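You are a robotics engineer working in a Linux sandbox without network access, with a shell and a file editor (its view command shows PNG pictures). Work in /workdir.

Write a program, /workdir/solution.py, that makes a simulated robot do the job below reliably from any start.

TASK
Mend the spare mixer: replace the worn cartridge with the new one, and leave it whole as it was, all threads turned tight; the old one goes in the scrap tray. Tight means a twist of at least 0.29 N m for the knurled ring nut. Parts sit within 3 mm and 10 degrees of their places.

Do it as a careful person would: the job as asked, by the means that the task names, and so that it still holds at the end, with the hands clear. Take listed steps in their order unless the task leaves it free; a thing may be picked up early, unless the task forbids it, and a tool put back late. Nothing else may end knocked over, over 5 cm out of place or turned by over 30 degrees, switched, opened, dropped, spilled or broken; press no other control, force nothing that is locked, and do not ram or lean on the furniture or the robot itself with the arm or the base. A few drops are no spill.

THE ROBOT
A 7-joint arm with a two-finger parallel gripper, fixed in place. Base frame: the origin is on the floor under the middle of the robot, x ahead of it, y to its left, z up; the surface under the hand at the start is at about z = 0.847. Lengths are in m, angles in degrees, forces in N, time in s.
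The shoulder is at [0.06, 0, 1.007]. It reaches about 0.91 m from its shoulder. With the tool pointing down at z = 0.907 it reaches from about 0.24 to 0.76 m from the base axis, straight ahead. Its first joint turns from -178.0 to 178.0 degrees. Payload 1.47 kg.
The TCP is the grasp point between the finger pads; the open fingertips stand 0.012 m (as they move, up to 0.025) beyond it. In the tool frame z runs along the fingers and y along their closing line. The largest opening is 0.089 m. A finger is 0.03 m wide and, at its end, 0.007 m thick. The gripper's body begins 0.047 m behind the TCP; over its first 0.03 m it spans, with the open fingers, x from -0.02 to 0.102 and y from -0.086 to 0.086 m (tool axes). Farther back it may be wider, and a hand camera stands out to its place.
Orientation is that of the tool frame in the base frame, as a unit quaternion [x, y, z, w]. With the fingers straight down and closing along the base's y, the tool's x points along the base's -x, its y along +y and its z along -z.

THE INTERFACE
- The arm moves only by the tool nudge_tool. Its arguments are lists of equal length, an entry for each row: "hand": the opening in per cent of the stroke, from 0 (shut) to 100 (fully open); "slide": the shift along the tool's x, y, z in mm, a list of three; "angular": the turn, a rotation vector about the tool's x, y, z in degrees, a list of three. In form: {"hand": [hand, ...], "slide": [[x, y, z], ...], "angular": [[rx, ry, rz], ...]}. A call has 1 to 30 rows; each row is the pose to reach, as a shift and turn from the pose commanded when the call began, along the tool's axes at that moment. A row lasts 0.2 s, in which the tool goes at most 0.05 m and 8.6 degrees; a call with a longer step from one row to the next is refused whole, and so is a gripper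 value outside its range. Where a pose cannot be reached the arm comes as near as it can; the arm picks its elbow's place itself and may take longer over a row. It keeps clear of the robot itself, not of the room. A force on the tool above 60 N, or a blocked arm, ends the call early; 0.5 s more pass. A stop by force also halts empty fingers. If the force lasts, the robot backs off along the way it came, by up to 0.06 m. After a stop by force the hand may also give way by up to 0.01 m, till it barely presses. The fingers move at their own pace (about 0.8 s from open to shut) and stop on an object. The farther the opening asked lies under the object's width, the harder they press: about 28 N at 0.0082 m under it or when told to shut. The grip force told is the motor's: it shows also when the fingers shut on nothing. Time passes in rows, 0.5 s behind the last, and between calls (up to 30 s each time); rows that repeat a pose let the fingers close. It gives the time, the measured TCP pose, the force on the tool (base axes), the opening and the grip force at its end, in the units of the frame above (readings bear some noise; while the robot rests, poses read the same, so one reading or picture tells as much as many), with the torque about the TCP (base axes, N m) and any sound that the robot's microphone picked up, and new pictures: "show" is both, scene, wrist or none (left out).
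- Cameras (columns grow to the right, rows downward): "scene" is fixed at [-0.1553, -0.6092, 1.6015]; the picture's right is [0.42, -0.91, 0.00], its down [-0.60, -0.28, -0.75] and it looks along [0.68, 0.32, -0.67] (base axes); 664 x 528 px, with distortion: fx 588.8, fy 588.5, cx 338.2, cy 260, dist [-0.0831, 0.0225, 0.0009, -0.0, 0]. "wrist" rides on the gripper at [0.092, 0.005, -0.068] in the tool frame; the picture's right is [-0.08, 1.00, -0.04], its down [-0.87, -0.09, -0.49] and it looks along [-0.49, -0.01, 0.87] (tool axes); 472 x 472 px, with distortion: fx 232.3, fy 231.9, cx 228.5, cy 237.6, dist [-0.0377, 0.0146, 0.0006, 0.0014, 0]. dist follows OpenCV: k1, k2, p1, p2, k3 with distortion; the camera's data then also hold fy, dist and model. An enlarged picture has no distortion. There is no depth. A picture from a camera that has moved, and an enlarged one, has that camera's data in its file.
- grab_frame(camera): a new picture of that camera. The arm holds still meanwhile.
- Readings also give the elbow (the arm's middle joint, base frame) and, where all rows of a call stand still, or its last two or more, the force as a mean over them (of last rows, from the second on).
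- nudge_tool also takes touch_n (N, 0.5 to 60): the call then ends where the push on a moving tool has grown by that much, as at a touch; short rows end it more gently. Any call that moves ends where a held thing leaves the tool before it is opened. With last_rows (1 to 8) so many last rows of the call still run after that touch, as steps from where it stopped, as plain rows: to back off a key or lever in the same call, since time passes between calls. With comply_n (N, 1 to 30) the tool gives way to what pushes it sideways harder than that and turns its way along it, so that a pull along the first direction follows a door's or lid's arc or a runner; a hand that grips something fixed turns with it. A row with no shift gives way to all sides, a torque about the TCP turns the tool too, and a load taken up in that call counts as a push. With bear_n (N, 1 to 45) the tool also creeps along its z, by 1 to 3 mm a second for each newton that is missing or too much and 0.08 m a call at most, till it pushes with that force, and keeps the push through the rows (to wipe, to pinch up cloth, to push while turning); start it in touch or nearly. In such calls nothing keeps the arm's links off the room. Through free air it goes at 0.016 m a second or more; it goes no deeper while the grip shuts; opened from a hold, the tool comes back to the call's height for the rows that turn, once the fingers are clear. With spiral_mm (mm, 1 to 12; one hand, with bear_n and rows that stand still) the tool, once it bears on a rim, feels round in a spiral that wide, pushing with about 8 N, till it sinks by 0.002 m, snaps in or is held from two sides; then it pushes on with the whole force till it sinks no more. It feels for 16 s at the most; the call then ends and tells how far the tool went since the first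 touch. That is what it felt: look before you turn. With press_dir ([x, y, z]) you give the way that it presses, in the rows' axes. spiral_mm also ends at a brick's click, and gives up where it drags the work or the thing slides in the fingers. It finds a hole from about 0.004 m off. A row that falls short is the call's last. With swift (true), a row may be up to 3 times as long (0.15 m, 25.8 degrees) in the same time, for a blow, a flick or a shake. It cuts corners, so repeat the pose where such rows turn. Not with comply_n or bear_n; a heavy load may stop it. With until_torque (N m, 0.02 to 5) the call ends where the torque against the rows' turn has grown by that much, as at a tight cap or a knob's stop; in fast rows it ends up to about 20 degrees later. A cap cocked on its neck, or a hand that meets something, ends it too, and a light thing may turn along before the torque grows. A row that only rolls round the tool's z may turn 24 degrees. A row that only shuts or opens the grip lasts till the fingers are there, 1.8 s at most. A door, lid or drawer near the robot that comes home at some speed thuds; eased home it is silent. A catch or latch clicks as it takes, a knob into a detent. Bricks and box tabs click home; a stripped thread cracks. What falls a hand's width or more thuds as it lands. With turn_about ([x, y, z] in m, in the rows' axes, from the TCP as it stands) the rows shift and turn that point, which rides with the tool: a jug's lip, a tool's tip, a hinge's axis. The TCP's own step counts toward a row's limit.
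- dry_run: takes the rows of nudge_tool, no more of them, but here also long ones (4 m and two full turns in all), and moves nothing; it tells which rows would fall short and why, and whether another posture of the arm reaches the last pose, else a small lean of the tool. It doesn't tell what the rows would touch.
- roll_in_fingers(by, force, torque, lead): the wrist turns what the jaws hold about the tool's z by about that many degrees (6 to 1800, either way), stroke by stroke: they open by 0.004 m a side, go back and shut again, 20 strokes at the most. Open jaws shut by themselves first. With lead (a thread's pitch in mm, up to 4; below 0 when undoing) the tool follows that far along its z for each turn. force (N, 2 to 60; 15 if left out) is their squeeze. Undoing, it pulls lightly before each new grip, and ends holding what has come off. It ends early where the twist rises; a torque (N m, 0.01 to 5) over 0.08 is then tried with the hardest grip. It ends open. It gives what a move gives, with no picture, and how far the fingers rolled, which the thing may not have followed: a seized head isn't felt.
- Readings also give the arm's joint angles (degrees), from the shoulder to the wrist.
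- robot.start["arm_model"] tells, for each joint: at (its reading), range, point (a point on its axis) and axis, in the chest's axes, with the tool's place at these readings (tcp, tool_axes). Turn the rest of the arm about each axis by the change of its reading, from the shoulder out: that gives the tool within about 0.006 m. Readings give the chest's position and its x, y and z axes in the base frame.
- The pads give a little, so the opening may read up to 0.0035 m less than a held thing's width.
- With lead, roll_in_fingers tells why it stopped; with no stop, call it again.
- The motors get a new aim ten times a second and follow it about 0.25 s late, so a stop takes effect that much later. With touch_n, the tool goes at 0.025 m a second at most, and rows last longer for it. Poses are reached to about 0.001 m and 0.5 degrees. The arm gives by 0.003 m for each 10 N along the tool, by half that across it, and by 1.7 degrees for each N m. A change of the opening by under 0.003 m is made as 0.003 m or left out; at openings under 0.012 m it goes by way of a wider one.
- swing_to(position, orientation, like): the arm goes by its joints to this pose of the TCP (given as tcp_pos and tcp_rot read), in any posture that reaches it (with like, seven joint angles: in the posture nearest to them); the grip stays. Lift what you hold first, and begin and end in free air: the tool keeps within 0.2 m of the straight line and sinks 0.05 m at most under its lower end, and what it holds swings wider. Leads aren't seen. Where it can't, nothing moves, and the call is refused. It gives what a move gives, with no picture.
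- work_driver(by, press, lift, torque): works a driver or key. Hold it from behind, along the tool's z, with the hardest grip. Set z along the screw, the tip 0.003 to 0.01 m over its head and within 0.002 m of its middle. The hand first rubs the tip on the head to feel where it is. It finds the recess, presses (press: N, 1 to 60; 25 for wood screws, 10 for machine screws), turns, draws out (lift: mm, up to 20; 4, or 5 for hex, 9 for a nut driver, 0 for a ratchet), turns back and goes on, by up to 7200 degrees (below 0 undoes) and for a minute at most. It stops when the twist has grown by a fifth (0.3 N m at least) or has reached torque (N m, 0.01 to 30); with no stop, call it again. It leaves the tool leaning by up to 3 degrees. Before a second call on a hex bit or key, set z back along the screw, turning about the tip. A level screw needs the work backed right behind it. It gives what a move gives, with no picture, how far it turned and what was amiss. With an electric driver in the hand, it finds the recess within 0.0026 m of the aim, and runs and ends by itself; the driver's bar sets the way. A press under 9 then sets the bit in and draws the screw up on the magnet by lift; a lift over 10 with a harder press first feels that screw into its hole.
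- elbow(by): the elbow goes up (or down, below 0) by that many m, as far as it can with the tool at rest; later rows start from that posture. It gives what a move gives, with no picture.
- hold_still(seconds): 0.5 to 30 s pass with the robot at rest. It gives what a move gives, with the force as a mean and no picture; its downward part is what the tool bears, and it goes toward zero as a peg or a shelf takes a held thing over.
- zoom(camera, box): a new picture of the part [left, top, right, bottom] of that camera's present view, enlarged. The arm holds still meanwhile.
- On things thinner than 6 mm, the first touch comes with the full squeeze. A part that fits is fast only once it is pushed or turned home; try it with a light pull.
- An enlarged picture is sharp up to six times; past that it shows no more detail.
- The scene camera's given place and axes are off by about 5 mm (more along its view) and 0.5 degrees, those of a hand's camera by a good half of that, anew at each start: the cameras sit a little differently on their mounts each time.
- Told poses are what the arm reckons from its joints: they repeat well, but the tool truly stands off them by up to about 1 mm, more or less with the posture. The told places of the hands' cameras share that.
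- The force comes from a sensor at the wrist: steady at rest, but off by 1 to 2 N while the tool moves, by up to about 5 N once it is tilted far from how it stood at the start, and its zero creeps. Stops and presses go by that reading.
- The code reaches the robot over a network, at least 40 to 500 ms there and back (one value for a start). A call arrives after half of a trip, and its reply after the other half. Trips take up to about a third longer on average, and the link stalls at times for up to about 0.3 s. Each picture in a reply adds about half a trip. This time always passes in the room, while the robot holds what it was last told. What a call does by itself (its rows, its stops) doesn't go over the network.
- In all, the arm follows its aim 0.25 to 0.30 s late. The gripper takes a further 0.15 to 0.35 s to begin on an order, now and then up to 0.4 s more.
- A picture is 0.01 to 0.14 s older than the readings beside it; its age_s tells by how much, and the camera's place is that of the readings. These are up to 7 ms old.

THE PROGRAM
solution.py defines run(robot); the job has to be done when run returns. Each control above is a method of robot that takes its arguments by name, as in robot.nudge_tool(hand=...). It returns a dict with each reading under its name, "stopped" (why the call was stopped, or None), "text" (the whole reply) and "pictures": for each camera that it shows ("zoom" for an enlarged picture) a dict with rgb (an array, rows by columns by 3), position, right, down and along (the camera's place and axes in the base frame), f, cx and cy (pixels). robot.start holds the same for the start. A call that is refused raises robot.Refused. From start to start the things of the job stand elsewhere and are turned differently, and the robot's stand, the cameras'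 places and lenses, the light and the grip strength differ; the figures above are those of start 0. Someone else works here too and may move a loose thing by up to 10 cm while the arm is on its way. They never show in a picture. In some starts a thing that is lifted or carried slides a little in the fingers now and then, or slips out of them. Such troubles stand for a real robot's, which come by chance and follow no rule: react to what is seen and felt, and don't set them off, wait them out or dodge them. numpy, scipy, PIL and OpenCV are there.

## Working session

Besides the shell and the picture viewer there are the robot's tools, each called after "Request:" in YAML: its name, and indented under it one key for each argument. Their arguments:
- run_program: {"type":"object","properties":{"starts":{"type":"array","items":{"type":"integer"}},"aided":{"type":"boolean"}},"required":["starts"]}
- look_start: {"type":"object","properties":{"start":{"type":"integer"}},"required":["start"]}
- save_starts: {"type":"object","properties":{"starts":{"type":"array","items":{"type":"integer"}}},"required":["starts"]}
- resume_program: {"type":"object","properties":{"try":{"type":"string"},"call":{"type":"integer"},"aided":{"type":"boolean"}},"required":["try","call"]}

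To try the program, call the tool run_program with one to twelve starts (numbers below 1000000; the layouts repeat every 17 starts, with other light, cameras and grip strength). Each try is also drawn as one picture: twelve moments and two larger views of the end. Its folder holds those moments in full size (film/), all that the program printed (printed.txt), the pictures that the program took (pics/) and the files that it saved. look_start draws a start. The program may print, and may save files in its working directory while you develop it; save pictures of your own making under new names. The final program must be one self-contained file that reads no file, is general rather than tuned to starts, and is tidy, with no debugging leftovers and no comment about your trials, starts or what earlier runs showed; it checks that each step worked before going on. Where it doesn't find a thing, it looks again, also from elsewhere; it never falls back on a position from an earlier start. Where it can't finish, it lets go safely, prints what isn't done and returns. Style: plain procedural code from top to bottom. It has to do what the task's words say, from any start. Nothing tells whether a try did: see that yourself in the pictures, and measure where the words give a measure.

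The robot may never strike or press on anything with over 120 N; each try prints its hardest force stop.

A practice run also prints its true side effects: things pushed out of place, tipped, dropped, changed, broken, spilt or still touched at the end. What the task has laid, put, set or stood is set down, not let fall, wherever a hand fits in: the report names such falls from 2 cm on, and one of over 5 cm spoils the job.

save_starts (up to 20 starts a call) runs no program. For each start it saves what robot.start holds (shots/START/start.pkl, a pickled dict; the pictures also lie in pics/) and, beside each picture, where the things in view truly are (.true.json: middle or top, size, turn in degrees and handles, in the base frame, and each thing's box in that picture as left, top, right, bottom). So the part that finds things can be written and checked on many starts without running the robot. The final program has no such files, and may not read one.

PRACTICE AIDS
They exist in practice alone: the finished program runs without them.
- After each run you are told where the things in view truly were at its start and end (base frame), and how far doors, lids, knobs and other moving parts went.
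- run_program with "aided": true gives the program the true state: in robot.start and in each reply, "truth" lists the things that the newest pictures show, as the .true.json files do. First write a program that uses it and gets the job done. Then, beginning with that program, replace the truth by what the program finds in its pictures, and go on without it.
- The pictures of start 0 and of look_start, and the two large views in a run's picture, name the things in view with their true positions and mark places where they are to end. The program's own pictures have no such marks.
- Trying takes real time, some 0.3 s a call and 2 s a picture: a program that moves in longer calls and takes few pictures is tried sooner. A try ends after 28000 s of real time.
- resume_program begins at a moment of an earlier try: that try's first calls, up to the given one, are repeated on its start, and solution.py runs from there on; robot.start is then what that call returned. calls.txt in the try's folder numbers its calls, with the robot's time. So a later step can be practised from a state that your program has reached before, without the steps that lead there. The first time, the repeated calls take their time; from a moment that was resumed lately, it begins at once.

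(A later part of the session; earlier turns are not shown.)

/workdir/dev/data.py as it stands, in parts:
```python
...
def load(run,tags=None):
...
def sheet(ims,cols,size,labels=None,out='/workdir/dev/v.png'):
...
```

View /workdir/dev/v.png

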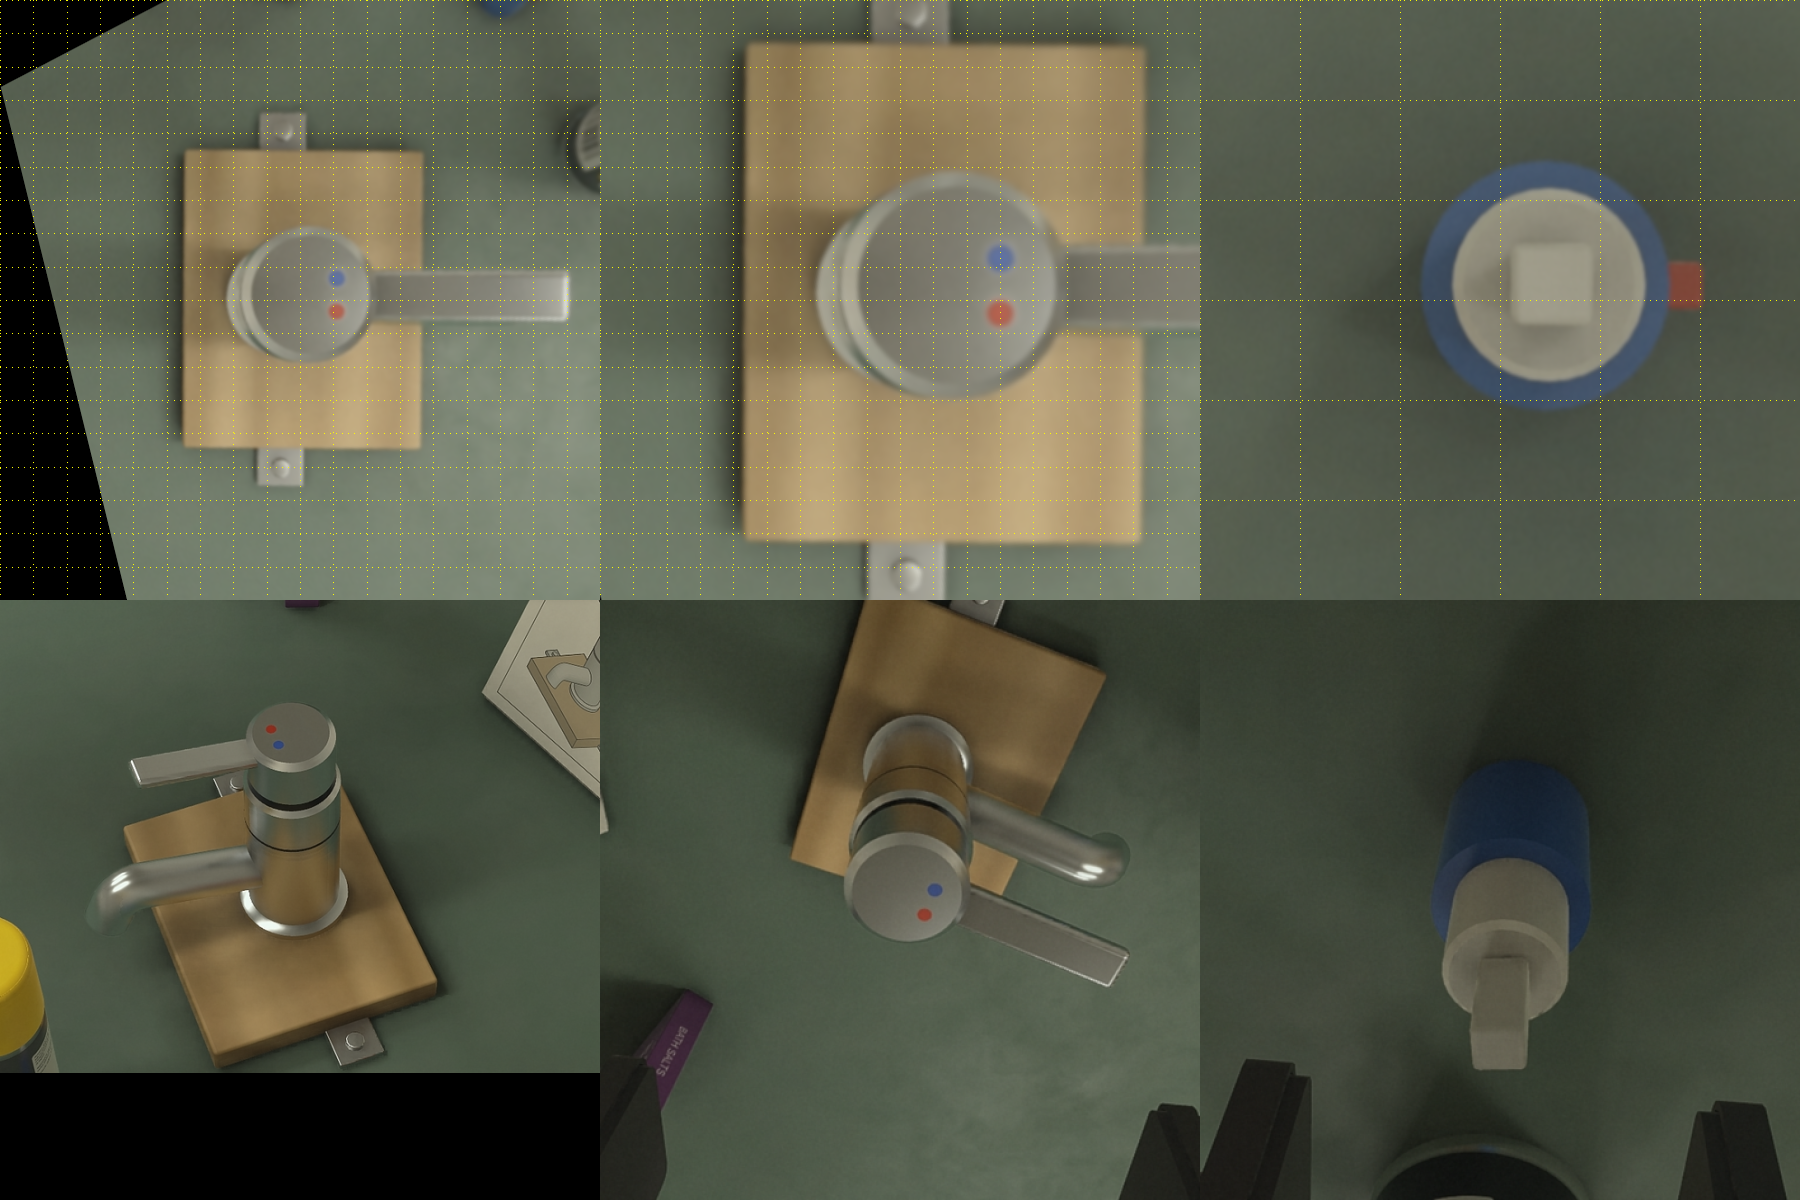

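```bash
cd /workdir; ls; ls dev runs; cat dev/a1.py
```

```text
dev
pics
runs
shots
solution.py
start0
dev:
a1.py
data.py
e1.py
e2.py
e3.py
e4.py
e5.py
e6.py
geo1.py
lib0.py
lib1.py
m_scene_0.png
m_scene_1.png
m_scene_2.png
m_wrist_0.png
m_wrist_1.png
m_wrist_2.png
mont.py
mt.py
pr.sh
sum1.py
tab.py
v.png
vis.py

runs:
002_start13
003_start0
004_start0
005_start0
006_start0
007_start0
008_start1
008_start16
008_start8
009_start16
010_start16
011_start17
011_start19
011_start20
011_start21
011_start22
011_start23
011_start24
011_start26
011_start27
011_start28
011_start29
011_start30
import numpy as np, cv2, pickle
from scipy.spatial.transform import Rotation as Rot
S={}
META=[]
SHOULDER=np.array([0.06,0,1.007])
CELL=0.005
def wrap(a): return (a+180)%360-180
def unit(a): return np.array([np.cos(np.radians(a)),np.sin(np.radians(a))])
def pose():
    r=S['last']; return np.array(r['tcp_pos'],float), Rot.from_quat(r['tcp_rot']).as_matrix()
def down(yaw):
    c,s=unit(yaw); return np.array([[c,s,0],[s,-c,0],[0,0,-1.0]])
def yaw_now():
    R=pose()[1]; return np.degrees(np.arctan2(R[1,0],R[0,0]))
def bearing(p): return np.degrees(np.arctan2(p[1],p[0]-SHOULDER[0]))
def force(): return np.array(S['last'].get('mean force',S['last']['force']))
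def log(tag):
    r=S['last']
    extra=[l for l in r['text'].split('\n') if l.split(':')[0] not in ('t','tcp_pos','tcp_rot','force','moment','finger_gap','grasp_force','joint angles','elbow','chest position','chest axes','mean force') and not l.startswith('joints allow')]
    extra=' | '.join(extra).replace("the force on the tool changed by as much as was asked","TOUCH").replace("; the commanded pose now lies on the row's line, as far along as the tool got","")
    print(f"{tag:10s} t{r['t']:.0f} p{np.round(np.array(r['tcp_pos'])*1000,1).tolist()} y{yaw_now():.1f} F{np.round(force(),1).tolist()} Mz{r['moment'][2]} gap{r['finger_gap']*1000:.1f} g{r['grasp_force']:.0f}",extra)
class Lost(Exception): pass
def rows(slide,ang=None,hand=None,**kw):
    n=len(slide)
    if hand is not None: S['hand']=float(hand)
    if ang is None: ang=np.zeros((n,3))
    S['last']=S['robot'].nudge_tool(hand=[S['hand']]*n,slide=np.asarray(slide,float).tolist(),angular=np.asarray(ang,float).tolist(),**kw)
    st=S['last']['stopped']
    if (st and 'as much as was asked' not in st) or 'heard' in S['last']['text']: log('!!')
    if st and ('left' in st or 'slip' in st) and S.get('carry'): raise Lost(st)
    return st
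def go(p,yaw=None,step=0.04,**kw):
    p=np.asarray(p,float)
    while True:
        p0,R0=pose(); y0=yaw_now()
        if yaw is None: yaw=y0
        dy=wrap(bearing(p)-bearing(p0))-(wrap(bearing(p)-yaw)-wrap(bearing(p0)-y0))
        n=max(1,int(np.ceil(max(np.linalg.norm(p-p0)/step,abs(dy)/7.5))))
        k=np.arange(1,min(n,22)+1)/n
        ang=[Rot.from_matrix(R0.T@down(y0+dy*t)).as_rotvec(degrees=True) for t in k]
        st=rows(k[:,None]*(R0.T@(p-p0))*1000,ang,**kw)
        if n<=22 or st: return st
def fine(p,yaw,**kw):
    p=np.asarray(p,float)
    st=go(p,yaw,**kw)
    for i in range(3):
        if st or np.linalg.norm(pose()[0]-p)<0.0005: break
        go(pose()[0]+0.6*(p-pose()[0]),yaw)
    return st
def spin(yaw):
    b=bearing(pose()[0]); a=wrap(b-yaw)-wrap(b-yaw_now()); n=int(abs(a)/22)+1
    rows(np.zeros((n,3)),[[0,0,a*k/n] for k in range(1,n+1)])
def jaws(gap): rows(np.zeros((1,3)),hand=np.clip(gap/0.0889*100,0,100))
def still(n=3): rows(np.zeros((n,3)))
def project(pic,P):
    P=np.asarray(P,float)-pic['position']
    z=P@pic['along']; x=P@pic['right']/z; y=P@pic['down']/z
    if 'dist' in pic:
        k1,k2,p1,p2,k3=pic['dist']; r2=x*x+y*y; g=1+r2*(k1+r2*(k2+r2*k3))
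        x,y=x*g+2*p1*x*y+p2*(r2+2*x*x),y*g+p1*(r2+2*y*y)+2*p2*x*y
    return np.stack([pic['f']*x+pic['cx'],pic.get('fy',pic['f'])*y+pic['cy']],-1)
def wrist():
    p,R=pose(); c=S['cam']
    return dict(c,position=p+R@c['position'],right=R@c['right'],down=R@c['down'],along=R@c['along'])
def note(r,tag):
    for t in r['truth']:
        if 'centre' in t or t['name'] not in S['T'] or 'centre' not in S['T'][t['name']]: S['T'][t['name']]=t
        if 'top' in t: S['traytop']=t['top']
    for c,p in r['pictures'].items():
        META.append(dict(tag=tag,cam=c,pic={k:v for k,v in p.items() if k!='rgb'},tcp=pose(),gap=S['last']['finger_gap'],truth=dict(S['T'])))
    pickle.dump(META,open('meta.pkl','wb'))
def grab(cam,tag): note(S['robot'].grab_frame(camera=cam),tag)
def zoom(cam,P,rad,tag):
    pic=wrist() if cam=='wrist' else S['scene']
    u,v=project(pic,P); h,w=pic['rgb'].shape[:2]
    r=min(rad*pic['f']/((np.asarray(P)-pic['position'])@pic['along']),h/2-1)
    u=np.clip(u,r,w-r);v=np.clip(v,r,h-r)
    note(S['robot'].zoom(camera=cam,box=[int(u-r),int(v-r),int(u+r),int(v+r)]),tag)
def inhand(name):
    t=S['T'][name]; p,R=pose()
    print('     inhand',name,np.round(R.T@(np.array(t['centre'])-p)*1000,1),'dyaw',round(wrap(t['yaw']-yaw_now()),1),'tilt',t['tilt'])
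def top_reach(xy):
    r=np.hypot(xy[...,0]-0.06,xy[...,1])-0.076
    return 1.007-0.247+np.sqrt(np.maximum(0.642**2-r*r,0))
def tips(gap): return np.interp(gap,[0,0.02,0.045,0.07,0.089],[0.025,0.0245,0.0225,0.018,0.012])
def hull(gap):
    pts=[]
    for x0,x1,y,dz in [(-.015,.015,gap/2+.012,-0.02),(-.015,.015,gap/2+.04,0.02),(-.03,.03,.086,0.045),(0,.115,.025,0.045),(-.07,.05,.06,0.08),(-.12,.12,.12,0.19)]:
        for x in np.linspace(x0,x1,int((x1-x0)/0.02)+2):
            for yy in np.linspace(-y,y,int(2*y/0.02)+2): pts.append((x,yy,dz))
    return np.array(pts)
def build_map(skip=()):
    H=np.zeros((240,240),np.float32); o=S['ax']-0.6; S['o']=o
    def box(c,size,yaw,h):
        m=np.zeros(H.shape,np.uint8)
        u,v=unit(yaw),unit(yaw+90)
        P=np.array([np.array(c[:2])+a*u*size[0]/2+b*v*size[1]/2 for a,b in [(1,1),(1,-1),(-1,-1),(-1,1)]])
        cv2.fillPoly(m,[np.round((P-o)/CELL).astype(np.int32)[:,::-1]],1); np.maximum(H,m*h,out=H)
    for n,t in S['T'].items():
        if n in skip: continue
        if n=='leaflet':
            for k in range(1,11):
                box(np.array(t['centre'][:2])+unit(t['yaw']+90)*t['size'][1]*(k-1)/20,[t['size'][0],t['size'][1]*(11-k)/10],t['yaw'],t['size'][2]*k/10)
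        elif 'centre' in t: box(t['centre'],t['size'],t['yaw'],t['foot_top_z'][1]-S['table'])
        else: box(t['top'],np.array(t['size'])+0.01,t['yaw'],0.03)
    box(S['ax'],[0.11,0.2],S['hd'],0.02); box(S['ax']+0.045*unit(S['hd']),[0.15,0.03],S['hd'],0.09); box(S['ax'],[0.05,0.05],S['hd'],0.11*S['sz'])
    S['H']=cv2.dilate(H,cv2.getStructuringElement(cv2.MORPH_ELLIPSE,(7,7)))
def floor_at(xy,yaw,pts):
    W=np.asarray(xy)[...,None,:]+pts[:,:2]@down(yaw)[:2,:2].T
    i=np.clip(np.round((W-S['o'])/CELL).astype(int),0,239)
    h=S['H'][i[...,0],i[...,1]]
    return S['table']+np.where(h>0,h-pts[:,2],-1).max(-1)
def travel(xy,yaw,z,extra=None):
    p0=pose()[0]; y0=yaw_now(); xy=np.asarray(xy)
    pts=hull(0.089)
    if extra is not None: pts=np.vstack([pts,extra])
    dy=wrap(bearing(xy)-bearing(p0))-(wrap(bearing(xy)-yaw)-wrap(bearing(p0)-y0))
    h=max(floor_at(p0[:2]+(xy-p0[:2])*t,y0+dy*t,pts) for t in np.linspace(0,1,30))+0.02
    h=max(h,z)
    if h>p0[2]: go([*p0[:2],h])
    go([*xy,h],yaw)
    if z<h: go([*xy,max(z,floor_at(xy,yaw,pts)+0.015)],yaw)
def best_yaw(xy,z,gap,cands):
    ok=[y for y in cands if abs(wrap(bearing(xy)-y))<160]
    return min(ok,key=lambda y:(max(floor_at(xy,y,hull(gap)[hull(gap)[:,2]>0.03])-z,0)))
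def pick_spot(name):
    build_map(skip=[name])
    g=np.arange(-0.3,0.3,0.01); XY=S['ax']+np.stack(np.meshgrid(g,g),-1).reshape(-1,2)
    r=np.hypot(XY[:,0]-0.06,XY[:,1]); d=(XY-S['ax'])
    XY=XY[(r>0.33)&(r<0.66)&(d@unit(S['hd'])<0.14)]
    pts=np.vstack([hull(0.089),[(0.045*np.cos(a),0.045*np.sin(a),-0.03) for a in np.arange(0,6.3,0.3)]]+([[(-x,0,-0.03) for x in np.arange(0,0.1,0.01)]] if 'lever' in name else []))
    best=None
    for dy in (0,30,-30,60,-60,90,-90):
        y=S['hd']+180+dy
        c=np.linalg.norm(XY-S['ax'],axis=1)+abs(dy)*0.0003+10*(floor_at(XY,y,pts)>S['table']+0.015)
        i=c.argmin()
        if best is None or c[i]<best[0]: best=(c[i],XY[i],y)
    return best[1],best[2]
def relax(target=0):
    for i in range(5):
        f=force()[2]-target
        if abs(f)<2.5: break
        rows([[0,0,-0.4*f]]*3)
def touch(z,n=3,step=0.002):
    p=pose()[0]; return go([p[0],p[1],z],step=step,touch_n=n)
def probe(xy,yaw,z,gap,tag):
    jaws(gap); fine([*xy,z+0.025+0.008],yaw,step=0.02); touch(z+0.025-0.01); log(tag+' probe'); print('    ext',round(pose()[0][2]-z,4))
    zt=pose()[0][2]
    go([*xy,zt+0.01],yaw); return zt
def pull(d):
    n=int(d/0.002)
    rows([[0,0,-2*k] for k in range(1,min(n,30)+1)]); log('pulled')
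def carry_pts(name,drop):
    pts=[(0.025*np.cos(a),0.025*np.sin(a),-drop) for a in np.arange(0,6.3,0.5)]
    if 'lever' in name: pts+=[(-x,0,-0.01) for x in np.arange(0,0.1,0.01)]
    return np.array(pts)
def hub(name):
    t=S['T'][name]; c=np.array(t['centre'][:2])
    if 'lever' in name or 'cartridge' in name: c=c-unit(t['yaw']-90)*(t['size'][1]-t['size'][0])/2
    return c
def park(name,drop,spot=None,yaw=None,floor=0):
    S['carry']=name
    zoom('wrist',pose()[0]-[0,0,0.01],0.045,'held '+name); inhand(name)
    if spot is None: spot,yaw=pick_spot(name)
    build_map(skip=[name])
    travel(spot,yaw,S['table']+drop+0.012+floor,carry_pts(name,drop))
    go([*spot,S['table']+drop+0.012+floor],yaw)
    zoom('wrist',pose()[0]-[0,0,0.01],0.045,'low '+name); inhand(name)
    touch(S['table']+drop-0.01); log('set')
    S['carry']=None
    S['parked'][name]=(pose()[0],yaw_now(),S['last']['finger_gap'])
    jaws(S['last']['finger_gap']+0.025)
    go(pose()[0]+[0,0,0.06],yaw)
    zoom('wrist',[*spot,S['table']+0.02],0.1,'parked '+name)
    build_map()
def fetch(name,drop):
    p,yaw,gap=S['parked'][name]
    build_map()
    jaws(gap+0.025)
    travel(p[:2],yaw,p[2]+0.06)
    zoom('wrist',[*p[:2],S['table']+0.02],0.05,'refetch '+name)
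    c=hub(name)
    if np.linalg.norm(c-p[:2])>0.003:
        print('MOVED',name,c-p[:2],S['T'][name]); p=np.array([*c,p[2]])
        if 'lever' in name: yaw=S['T'][name]['yaw']+90
        build_map(); travel(p[:2],yaw,p[2]+0.06)
    fine(p,yaw,step=0.015); jaws(0); log('grip')
    S['carry']=name
    go(p+[0,0,0.02],yaw)
    zoom('wrist',pose()[0]-[0,0,0.01],0.045,'lifted '+name); inhand(name)
def bring(name,drop,z):
    build_map(skip=[name])
    travel(S['ax'],S['hd']+180,z,carry_pts(name,drop))
    fine([*S['ax'],z],S['hd']+180)
    zoom('wrist',pose()[0]-[0,0,0.01],0.045,'brought '+name); inhand(name)
    S['carry']=None
def push(home,name):
    touch(home-0.002,n=6); log('touch'); print('     over home',round(pose()[0][2]-home,4))
    for i in range(25):
        rows([[0,0,2],[0,0,4],[0,0,4],[0,0,4]]); print('     push',round((pose()[0][2]-home)*1000,1),force()[2])
        if force()[2]>42 or 'snap' in S['last']['text']: break
    relax(); jaws(S['last']['finger_gap']+0.025); go(pose()[0]+[0,0,0.05])
    zoom('wrist',[*S['ax'],home-0.01],0.045,'fitted '+name); print('   ',S['T'][name])
def look(P,yaw,dist,tilt,rad,tag):
    cam=np.array([*(P[:2]+unit(yaw)*dist*np.sin(np.radians(tilt))),P[2]+dist*np.cos(np.radians(tilt))])
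    p=cam-down(yaw)@S['cam']['position']
    r=np.hypot(p[0]-0.06,p[1])
    if top_reach(p[:2])<p[2]: print('out of reach',tag); return
    travel(p[:2],yaw,p[2]); zoom('wrist',P,rad,tag)
def job(robot):
    T=S['T']
    S['ax']=ax=np.array(T['chrome shroud']['centre'][:2]); top=T['mixer lever']['foot_top_z'][1]
    S['table']=table=T['new cartridge']['foot_top_z'][0]; S['hd']=hd=T['mixer lever']['yaw']-90
    S['sz']=sz=(top-table)/0.16; Y=hd+180
    zoom('scene',[*ax,table+0.08],0.12,'scene mixer')
    p0=pose()[0]; z0=p0[2]
    b=bearing(p0); up=min(z0+0.05,top_reach(p0[:2])-0.01)
    go([*p0[:2],up])
    S['last']=robot.swing_to(position=[p0[0],p0[1],up],orientation=Rot.from_matrix(down(b)).as_quat().tolist(),like=[b,0,0,90,0,90,0]); log('swing'); print(S['last']['joint angles'])
    b=bearing(ax); r=np.hypot(ax[0]-0.06,ax[1]); rmax=0.076+np.sqrt(0.635**2-(z0+0.247-1.007)**2)
    for db,dr,w in [(25,-0.02,-45),(12,-0.25,-140),(-5,-0.05,0),(-22,-0.25,140),(-35,-0.02,45)]:
        rr=np.clip(r+dr,0.3,rmax); go([*(SHOULDER[:2]+rr*unit(b+db)),z0],b+db-w); grab('wrist','survey'); 
    grab('scene','survey scene')
    build_map()
    P=np.array([*ax,top])
    for dy,tilt in [(0,5),(-85,30),(85,30)]: look(P,b+dy,0.2,tilt,0.09,'lever')
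    cc=hub('new cartridge'); P=np.array([*cc,table+0.03])
    look(P,bearing(cc),0.25,0,0.04,'cart early')
    travel(ax,Y,top+0.04)
    probe(ax,Y,table+0.1535*sz,0,'lever')
    zl=table+0.125*sz+0.0225+0.004
    jaws(0.075); fine([*ax,zl],Y,step=0.015); log('at'); jaws(0); still(); log('grip')
    zoom('wrist',pose()[0]-[0,0,0.01],0.045,'gripped mixer lever'); inhand('mixer lever')
    S['carry']='mixer lever'; pull(0.04); park('mixer lever',0.0265)
    travel(ax,Y,top+0.02)
    zoom('wrist',[*ax,table+0.12*sz],0.045,'bare shroud')
    probe(ax,Y,table+0.12*sz,0.026,'shroud')
    zs=table+0.091*sz+0.022+0.005
    jaws(0.07); fine([*ax,zs],Y+90,step=0.015); log('at'); jaws(0); still(); log('grip'); a=pose()[0][:2]; jaws(0.07)
    fine([*ax,zs],Y,step=0.015); log('at'); jaws(0); still(); log('grip'); c=pose()[0][:2]; jaws(0.07)
    new=unit(Y)*(a@unit(Y))+unit(Y+90)*(c@unit(Y+90)); print('axis',new,new-ax); S['ax']=ax=new
    fine([*ax,zs],Y); jaws(0); log('grip')
    zoom('wrist',pose()[0]-[0,0,0.01],0.045,'gripped chrome shroud'); inhand('chrome shroud')
    S['carry']='chrome shroud'; pull(0.03); go([*ax,table+0.145*sz+0.04],Y,step=0.01); park('chrome shroud',0.027)
    travel(ax,Y,top+0.02)
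    zoom('wrist',[*ax,table+0.115*sz],0.045,'bare nut'); print(T['knurled ring nut'],T['worn cartridge'])
    probe(ax,Y,T['knurled ring nut']['foot_top_z'][1],0.024,'nut')
    zn=table+0.091*sz+0.0232+0.003
    jaws(0.06); turned=0
    for s in range(10):
        spin(b-110); fine([*ax,zn+turned/360*0.0015],b-110,step=0.015); jaws(0)
        if s==0:
            for i in range(3): rows(np.zeros((3,3)),[[0,0,-3]]*3); log('undo')
        rows([[0,0,-0.083*k] for k in range(1,13)],[[0,0,-20*k] for k in range(1,13)]); turned+=240
        z=pose()[0][2]; rows([[0,0,-2],[0,0,-4],[0,0,-4],[0,0,-4]]); log('tug'); 
        if pose()[0][2]-z>0.0025 and force()[2]>-3: break
        rows([[0,0,4]]); jaws(0.055)
    print('free after',turned)
    jaws(0.055); zf=table+0.0985*sz+0.0232+0.003; spin(Y)
    fine([*ax,zf],Y); jaws(0)
    zoom('wrist',pose()[0]-[0,0,0.01],0.045,'gripped knurled ring nut'); inhand('knurled ring nut'); print(T['knurled ring nut'])
    S['carry']='knurled ring nut'; go([*ax,table+0.145*sz+0.04],Y,step=0.008); park('knurled ring nut',0.027)
    travel(ax,Y,top+0.02)
    zoom('wrist',[*ax,table+0.115*sz],0.045,'bare old')
    probe(ax,Y,table+0.145*sz,0.0,'stem')
    zc=table+0.111*sz+0.0245+0.002; drop=zc-table-0.081*sz
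    jaws(0.04); fine([*ax,zc],Y,step=0.015); jaws(0); log('grip')
    zoom('wrist',pose()[0]-[0,0,0.01],0.045,'gripped worn cartridge'); inhand('worn cartridge')
    S['carry']='worn cartridge'; pull(0.055)
    grab('scene','tray scene'); tray=np.array(S['traytop'][:2]); r=np.hypot(tray[0]-0.06,tray[1]); tray-=unit(bearing(tray))*max(r-0.69,0)
    build_map(skip=['worn cartridge'])
    park('worn cartridge',drop,tray,best_yaw(tray,table+drop,0.045,[bearing(tray)+d for d in (0,45,-45,90,-90,135,-135)]),floor=0.005)
    print('tray',tray,S['traytop'])
    look(np.array([*ax,table+0.11*sz]),b,0.16,0,0.035,'seat')
    for k in range(3):
        cc=hub('new cartridge'); P=np.array([*cc,table+0.03])
        yc=best_yaw(cc,table+drop,0.045,[bearing(cc)+d for d in (0,45,-45,90,-90)])
        look(P,yc,0.17,0,0.035,'cart top'); look(P,yc,0.17,33,0.045,'cart side'); grab('wrist','cart wide')
        if np.linalg.norm(hub('new cartridge')-cc)<0.003: break
        print('MOVED cart',hub('new cartridge')-cc); build_map()
    cc=hub('new cartridge'); lug=T['new cartridge']['yaw']-90
    build_map(skip=['new cartridge'])
    cands=[lug+180+d for d in (0,30,-30,60,-60,90,-90,120,-120) if abs(wrap(b-Y-d))<150]
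    yc=best_yaw(cc,table+drop,0.04,cands); d=wrap(yc-lug-180)
    jaws(0.04); travel(cc,yc,table+0.11); fine([*cc,table+drop],yc,step=0.015); jaws(0); log('grip')
    zoom('wrist',pose()[0]-[0,0,0.01],0.045,'gripped new cartridge'); inhand('new cartridge')
    S['carry']='new cartridge'
    S['hd']+=d; bring('new cartridge',drop,zc+0.038*sz); S['hd']-=d
    push(zc,'new cartridge')
    fetch('knurled ring nut',0.027); bring('knurled ring nut',0.027,table+0.145*sz+0.035)
    for i in range(4):
        touch(zf-0.005,n=5+2*i,step=0.003); log('nut on'); print('    over free',pose()[0][2]-zf)
        if pose()[0][2]<zf+0.001: break
    jaws(0.055); spin(b+110); fine([*ax,zn+0.002],b+110); jaws(0)
    turned=0
    for s in range(12):
        y=yaw_now(); n=24
        st=rows([[0,0,1+0.04*k] for k in range(1,n+1)],[[0,0,10*k] for k in range(1,n+1)],until_torque=0.15); turned+=(y-yaw_now())%360; log('screw')
        if st: break
        jaws(0.055); rows([[0,0,-2]]); spin(b+110); fine([*ax,zn+0.001],b+110); jaws(0)
    print('turned',turned)
    jaws(0.055); rows([[0,0,-2]]); spin(b+30); grab('wrist','seated'); print('   nutyaw',T['knurled ring nut']['yaw'])
    for tq in (0.4,0.4):
        fine([*ax,zn],b+30); S['last']=robot.roll_in_fingers(by=60,force=28,torque=tq,lead=1.5); S['hand']=S['last']['finger_gap']/0.000889; log('tight'); zoom('wrist',[*ax,table+0.115*sz],0.03,'tight'); print('   nutyaw',T['knurled ring nut']['yaw'])
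    jaws(0.06); go(pose()[0]+[0,0,0.05])
    zoom('wrist',[*ax,table+0.115*sz],0.045,'fitted nut'); print(T['knurled ring nut'],T['new cartridge'])
    fetch('chrome shroud',0.027); bring('chrome shroud',0.027,table+0.145*sz+0.035); push(zs,'chrome shroud')
    fetch('mixer lever',0.027); bring('mixer lever',0.027,table+0.145*sz+0.035); push(zl,'mixer lever')
    go(pose()[0]+[0,0,0.04]); grab('scene','end')
def run(robot):
    S.update(robot=robot,last=robot.start,hand=100.0,T={},parked={},scene=robot.start['pictures']['scene'])
    w=robot.start['pictures']['wrist']; p,R=pose()
    S['cam']=dict(w,position=R.T@(w['position']-p),right=R.T@w['right'],down=R.T@w['down'],along=R.T@w['along'])
    note(robot.start,'start')
    try: job(robot); print('DONE')
    except Lost as e:
        name=S['carry']; S['carry']=None
        still(10); grab('wrist','lost'); grab('scene','lost'); print('LOST',name,e,S['T'][name])
    print(' '*3000)
```

```bash
cd /workdir; cat dev/vis.py; cat dev/data.py; cat dev/geo1.py; cat dev/pr.sh; cat dev/mt.py; nproc; free -g; python3 -c "import cv2,scipy,numpy;print(cv2.__version__,scipy.__version__,numpy.__version__)"
```

```text
import cv2
import numpy as np
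from scipy.spatial.transform import Rotation

def turn(axis, degrees):
    return Rotation.from_euler(axis, degrees, degrees=True).as_matrix()
def unit(a): return np.array([np.cos(np.radians(a)),np.sin(np.radians(a))])
def wrap(a): return (a+180)%360-180
def heading(v): return np.degrees(np.arctan2(v[1],v[0]))

def as_view(pic):
    """An undistorted, smoothed picture with its pinhole camera."""
    K = np.array([[pic["f"], 0, pic["cx"]], [0, pic.get("fy", pic["f"]), pic["cy"]], [0, 0, 1.0]])
    rgb = np.ascontiguousarray(pic["rgb"])
    if "dist" in pic:
        maps = cv2.initUndistortRectifyMap(K, np.array(pic["dist"], float), None, K, rgb.shape[1::-1], cv2.CV_32FC1)
        rgb = cv2.remap(rgb, *maps, cv2.INTER_LINEAR, borderMode=cv2.BORDER_REPLICATE)
    tone = cv2.GaussianBlur(rgb.astype(np.float32), (0, 0), 1.0)
    logs = np.log(tone + 12)
    gx, gy = (cv2.Sobel(logs, cv2.CV_32F, *order, scale=0.125) for order in ((1, 0), (0, 1)))
    xx, yy, xy = (gx * gx).sum(2), (gy * gy).sum(2), (gx * gy).sum(2)
    grain = np.sqrt(np.percentile(xx + yy, 35))
    edges = np.dstack([xx - yy, 2 * xy]) / (xx + yy + (3 * grain + 0.01) ** 2)[..., None]
    return {"K": K, "eye": np.array(pic["position"], float), "axes": np.array([pic["right"], pic["down"], pic["along"]], float).T,
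            "tone": tone, "logs": logs, "slope": np.sqrt(xx + yy), "grain": grain, "edges": edges.astype(np.float32)}

def remount(view, fix):
    return dict(view, eye=view["eye"] + view["axes"] @ fix[:3], axes=view["axes"] @ Rotation.from_rotvec(fix[3:]).as_matrix())

def project(view, points):
    h = (points - view["eye"]) @ (view["axes"] @ view["K"].T)
    return h[..., :2] / np.maximum(h[..., 2:], 1e-3)

def sample(image, uv):
    uv = np.clip(uv, -9, 9999).astype(np.float32)
    return cv2.remap(image, uv[..., 0], uv[..., 1], cv2.INTER_LINEAR)

def inside(shape, p, shrink=0.3):
    hit = np.zeros(p.shape[:-1], bool)
    x, y, z = np.moveaxis(p, -1, 0)
    for r, z0, z1 in shape.get("drums", ()):
        hit |= (np.hypot(x, y) < r - shrink) & (z > z0 + shrink) & (z < z1 - shrink)
    for x0, x1, half, z0, z1, rise in shape.get("bars", []) + shape.get("screens", []):
        level = z - rise * (x - x0) / (x1 - x0)
        hit |= (x > x0 + shrink) & (x < x1 - shrink) & (abs(y) < half - shrink) & (level > z0 + shrink) & (level < z1 - shrink)
    return hit

def outline(shape, eye, step):
    """Points and tangents of the shape's edges that an eye sees; all in the shape's own millimetres."""
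    rings, lines = list(shape.get("marks", ())), []
    for r, z0, z1 in shape.get("drums", ()):
        rings += [(0, 0, r, z0), (0, 0, r, z1)]
        if np.hypot(*eye[:2]) > 1.5 * r:
            for side in (1, -1):
                xy = r * unit(heading(eye) + side * np.degrees(np.arccos(r / np.hypot(*eye[:2]))))
                lines.append(((*xy, z0), (*xy, z1)))
    for x0, x1, half, z0, z1, rise in shape.get("bars", ()):
        top = [(x0, -half, z1), (x1, -half, z1 + rise), (x1, half, z1 + rise), (x0, half, z1)]
        lines += zip(top, top[1:] + top[:1])
    points, tangents = [], []
    for x, y, r, z in rings:
        c, s = unit(np.linspace(0, 360, max(int(6.3 * r / step), int(24 / step)), endpoint=False))
        points.append(np.c_[x + r * c, y + r * s, z + 0 * c])
        tangents.append(np.c_[-s, c, 0 * c])
    for a, b in np.array(lines, float):
        length = np.linalg.norm(b - a)
        n = int(np.clip(length, 12, 60) / step)
        points.append(a + np.linspace(0.12, 0.88, n)[:, None] * (b - a))
        tangents.append(np.tile((b - a) / length, (n, 1)))
    points, tangents = np.vstack(points), np.vstack(tangents)
    rays = (eye - points) / np.linalg.norm(eye - points, axis=1)[:, None]
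    seen = ~inside(shape, points + np.geomspace(0.7, 170, 40)[:, None, None] * rays).any(0)
    return points[seen], tangents[seen]

def frame(body):
    return body["R"] * (body["scale"][[0, 0, 1]] / 1000)

def edge_points(view, shape, body, step):
    points, tangents = outline(shape, np.linalg.solve(frame(body), view["eye"] - body["p"]), step)
    world = body["p"] + points @ frame(body).T
    uv = project(view, world)
    along = project(view, world + 0.1 * tangents @ frame(body).T) - uv
    normals = along[:, ::-1] * [1, -1] / (np.linalg.norm(along, axis=1)[:, None] + 1e-9)
    return points, uv, normals

def match(views, shape, bodies, shifts, slack):
    """The best of these poses, each tried at all shifts, by how well edges within `slack` run along the shape's."""
    fields = []
    for view in views:
        blur = max(1.0, slack * view["K"][0, 0] / np.linalg.norm(bodies[0]["p"] + shifts.mean(0) - view["eye"]))
        fields.append(cv2.GaussianBlur(view["edges"], (0, 0), blur) * np.hypot(1, blur / 2))
    ranked = []
    for body in bodies:
        total = np.zeros(len(shifts))
        for view, field in zip(views, fields):
            points, _, n = edge_points(view, shape, body, 4.0)
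            seen = sample(field, project(view, body["p"] + points @ frame(body).T + shifts[:, None]))
            total += np.minimum(seen[..., 0] * (n[:, 0] ** 2 - n[:, 1] ** 2) + seen[..., 1] * 2 * n[:, 0] * n[:, 1], 1).mean(1)
        ranked.append(dict(body, p=body["p"] + shifts[total.argmax()], score=total.max() / len(views)))
    return sorted(ranked, key=lambda body: -body["score"])

def nudged(body, x):
    return dict(body, p=body["p"] + x[:3], R=Rotation.from_rotvec(x[3:6]).as_matrix() @ body["R"], scale=body["scale"] + x[6:8])

def nearest_edges(view, uv, normals, reach):
    offsets = np.arange(-np.ceil(reach) - 2, np.ceil(reach) + 2.5, 0.5)
    side = normals[:, None, ::-1] * [1, -1]
    line = sum(sample(view["tone"], uv[:, None] + offsets[:, None] * normals[:, None] + k * side) for k in (-3, -1.5, 0, 1.5, 3)) / 5
    step = np.linalg.norm(line[:, 2:] - line[:, :-2], axis=2)
    left, mid, right = step[:, :-2], step[:, 1:-1], step[:, 2:]
    contrast = (mid / (line[:, 2:-2].mean(2) + 12)) ** 2
    firm = contrast / (contrast + (2 * view["grain"] + 0.01) ** 2) * (mid >= left) * (mid > right)
    best = np.arange(len(uv)), (firm * np.exp(-(offsets[2:-2] / reach) ** 2)).argmax(1)
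    fraction = 0.25 * (right[best] - left[best]) / np.maximum(2 * mid[best] - left[best] - right[best], 1e-6)
    within = (line.sum(2) > 0).all(1) & (uv > reach + 5).all(1) & (uv < np.array(view["slope"].shape[::-1]) - reach - 6).all(1)
    return offsets[2:-2][best[1]] + np.clip(fraction, -0.5, 0.5), firm[best] * within, within

def refine(views, shape, body, spread, slack):
    """Fits the shape's edges to the pictures. `spread` holds how far place, turn, scale and camera mount may be off."""
    spread = np.diag(spread)[np.asarray(spread) > 0] if np.ndim(spread) == 1 else spread
    q = np.zeros(len(spread))
    for part in (1, 1, 0.7, 0.5, 0.35, 0.25, 0.15, 0.1, 0.1):
        A, b, hits = [np.eye(len(q))], [-q], []
        x = q @ spread
        for view in views:
            reach = max(2.0, part * slack * view["K"][0, 0] / np.linalg.norm(body["p"] - view["eye"]))
            points, uv, normals = edge_points(remount(view, x[8:]), shape, nudged(body, x), 1.5)
            miss, firm, within = nearest_edges(view, uv, normals, reach)
            weight = firm / (1 + (2.5 * miss / reach) ** 2) / (0.7 * reach)
            slopes = []
            for trial in x + 0.01 * spread:
                moved = nudged(body, trial)
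                slopes.append(((project(remount(view, trial[8:]), moved["p"] + points @ frame(moved).T) - uv) * normals).sum(1) / 0.01)
            A.append(np.array(slopes).T * weight[:, None])
            b.append(miss * weight)
            hits.append(((firm > 0.4) & (abs(miss) < 1.5)))
        q += np.linalg.lstsq(np.vstack(A), np.concatenate(b), rcond=None)[0]
    x = q @ spread
    return dict(nudged(body, x), mount=x[8:], score=np.concatenate(hits).mean())

def grid(*spans):
    axes = [np.arange(-round(half / step), round(half / step) + 1) * step for half, step in spans]
    return np.stack(np.meshgrid(*axes, indexing="ij"), -1).reshape(-1, len(axes))

def draw(view, shape, body, col=(255,0,255), im=None, k=2):
    if im is None: im = cv2.resize(np.clip(255*(view["tone"]/255)**0.7,0,255).astype(np.uint8),None,fx=k,fy=k,interpolation=cv2.INTER_CUBIC)
    _, uv, _ = edge_points(view, shape, body, 1.5)
    for u,v in uv:
        if abs(u)<5000 and abs(v)<5000: cv2.circle(im,(int(round((u+.5)*k-.5)),int(round((v+.5)*k-.5))),1,col,-1)
    return im
import pickle,glob,numpy as np,cv2
from PIL import Image
def load(run,tags=None):
    M=pickle.load(open(f'{run}/meta.pkl','rb'))
    fs=sorted(glob.glob(f'{run}/pics/*.png'),key=lambda f:(int(f.split('/')[-1].split('_')[0]),f))
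    assert len(fs)==len(M),(run,len(fs),len(M))
    out=[]
    for m,f in zip(M,fs):
        m['file']=f
        if tags is None or any(m['tag']==t or (t.endswith('*') and m['tag'].startswith(t[:-1])) for t in tags):
            m['pic']['rgb']=np.array(Image.open(f).convert('RGB')); out.append(m)
    return out
def sheet(ims,cols,size,labels=None,out='/workdir/dev/v.png'):
    o=[]
    for i,im in enumerate(ims):
        if im.ndim==2: im=np.dstack([im]*3)
        im=np.clip(im,0,255).astype(np.uint8)
        h,w=im.shape[:2]; s=size/max(h,w)
        im=cv2.resize(im,None,fx=s,fy=s,interpolation=cv2.INTER_AREA)
        c=np.zeros((size,size,3),np.uint8); c[:im.shape[0],:im.shape[1]]=im[:size,:size]
        if labels: cv2.putText(c,str(labels[i]),(3,12),0,0.4,(255,255,0),1)
        o.append(c)
    while len(o)%cols: o.append(np.zeros_like(o[0]))
    Image.fromarray(np.vstack([np.hstack(o[i:i+cols]) for i in range(0,len(o),cols)])).save(out)
from data import *; from vis import *
# orthophotos of the lever at the height of its top, to read proportions
M=load('../runs/011_start17',['lever','cart top','scene mixer','cart side'])
T=M[0]['truth']; print(T['mixer lever'])
def ortho(v,c,yaw,half,res):
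    g=np.arange(-half,half,res); X,Y=np.meshgrid(g,-g)
    P=np.stack([X,Y,0*X],-1)@turn('z',yaw).T+c
    im=sample(v['tone'],project(v,P)); im=255*(im/255)**0.7
    for t in np.arange(-half,half,0.01):
        i=int(round((t+half)/res)); im[i,::6]=(255,255,0); im[::6,i]=(255,255,0)
    return im
v=as_view(M[1]['pic']); c=as_view(M[4]['pic'])
sheet([ortho(v,[.4912,-.3035,1.0005],136,0.09,0.0003),ortho(v,[.4912,-.3035,0.863],136,0.09,0.0003),ortho(c,[.296,-.340,0.877],88,0.03,0.0001),M[0]['pic']['rgb'],M[2]['pic']['rgb'],M[5]['pic']['rgb']],3,600)
#!/bin/bash
d=$(ls -d /workdir/runs/* | tail -1); [ -n "$1" ] && d=$(ls -d /workdir/runs/$1*)
echo $d; grep -v "^\[{\|^{" $d/printed.txt | sed "s/joints allow a turn about the tool's z of: \[[^]]*\]//; s/the force on the tool changed by as much as was asked; the commanded pose now lies on the row's line, as far along as the tool got/TOUCH/g" | cut -c1-${2:-260}
import sys,glob,numpy as np,cv2
from PIL import Image
# usage: mt.py cols size file...
cols=int(sys.argv[1]); size=int(sys.argv[2]); fs=sys.argv[3:]
ims=[]
for f in fs:
    im=np.array(Image.open(f).convert('RGB')); h,w=im.shape[:2]; s=size/max(h,w)
    im=cv2.resize(im,None,fx=s,fy=s,interpolation=cv2.INTER_AREA)
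    c=np.zeros((size,size,3),np.uint8); c[:im.shape[0],:im.shape[1]]=im[:size,:size]
    parts=f.split('/'); cv2.putText(c,(parts[1] if len(parts)>2 else '')+' '+parts[-1][:-4],(4,14),0,0.45,(255,255,0),1)
    ims.append(c)
while len(ims)%cols: ims.append(np.zeros_like(ims[0]))
Image.fromarray(np.vstack([np.hstack(ims[i:i+cols]) for i in range(0,len(ims),cols)])).save('/workdir/dev/v.png')
2
               total        used        free      shared  buff/cache   available
Mem:               3           0           3           0           0           3
Swap:              0           0           0
4.12.0 1.16.1 2.3.5
```

```bash
cd /workdir/dev; cat > s1.py <<'E'
from data import *
ims=[];lab=[]
for r in ['008_start1','008_start8','011_start19','011_start23']:
    for m in load('../runs/'+r,['start','survey']):
        ims.append(m['pic']['rgb']); lab.append(r[4:]+' '+m['tag'])
sheet(ims,7,280,lab)
E
python3 s1.py; cp v.png v1.png; cat > s2.py <<'E'
from data import *
ims=[];lab=[]
for r in ['011_start20']:
    for m in load('../runs/'+r):
        if m['tag'] in('survey','start'): continue
        ims.append(m['pic']['rgb']); lab.append(m['tag'])
print(len(ims))
sheet(ims,9,220,lab)
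E
python3 s2.py
```

```text
49
```

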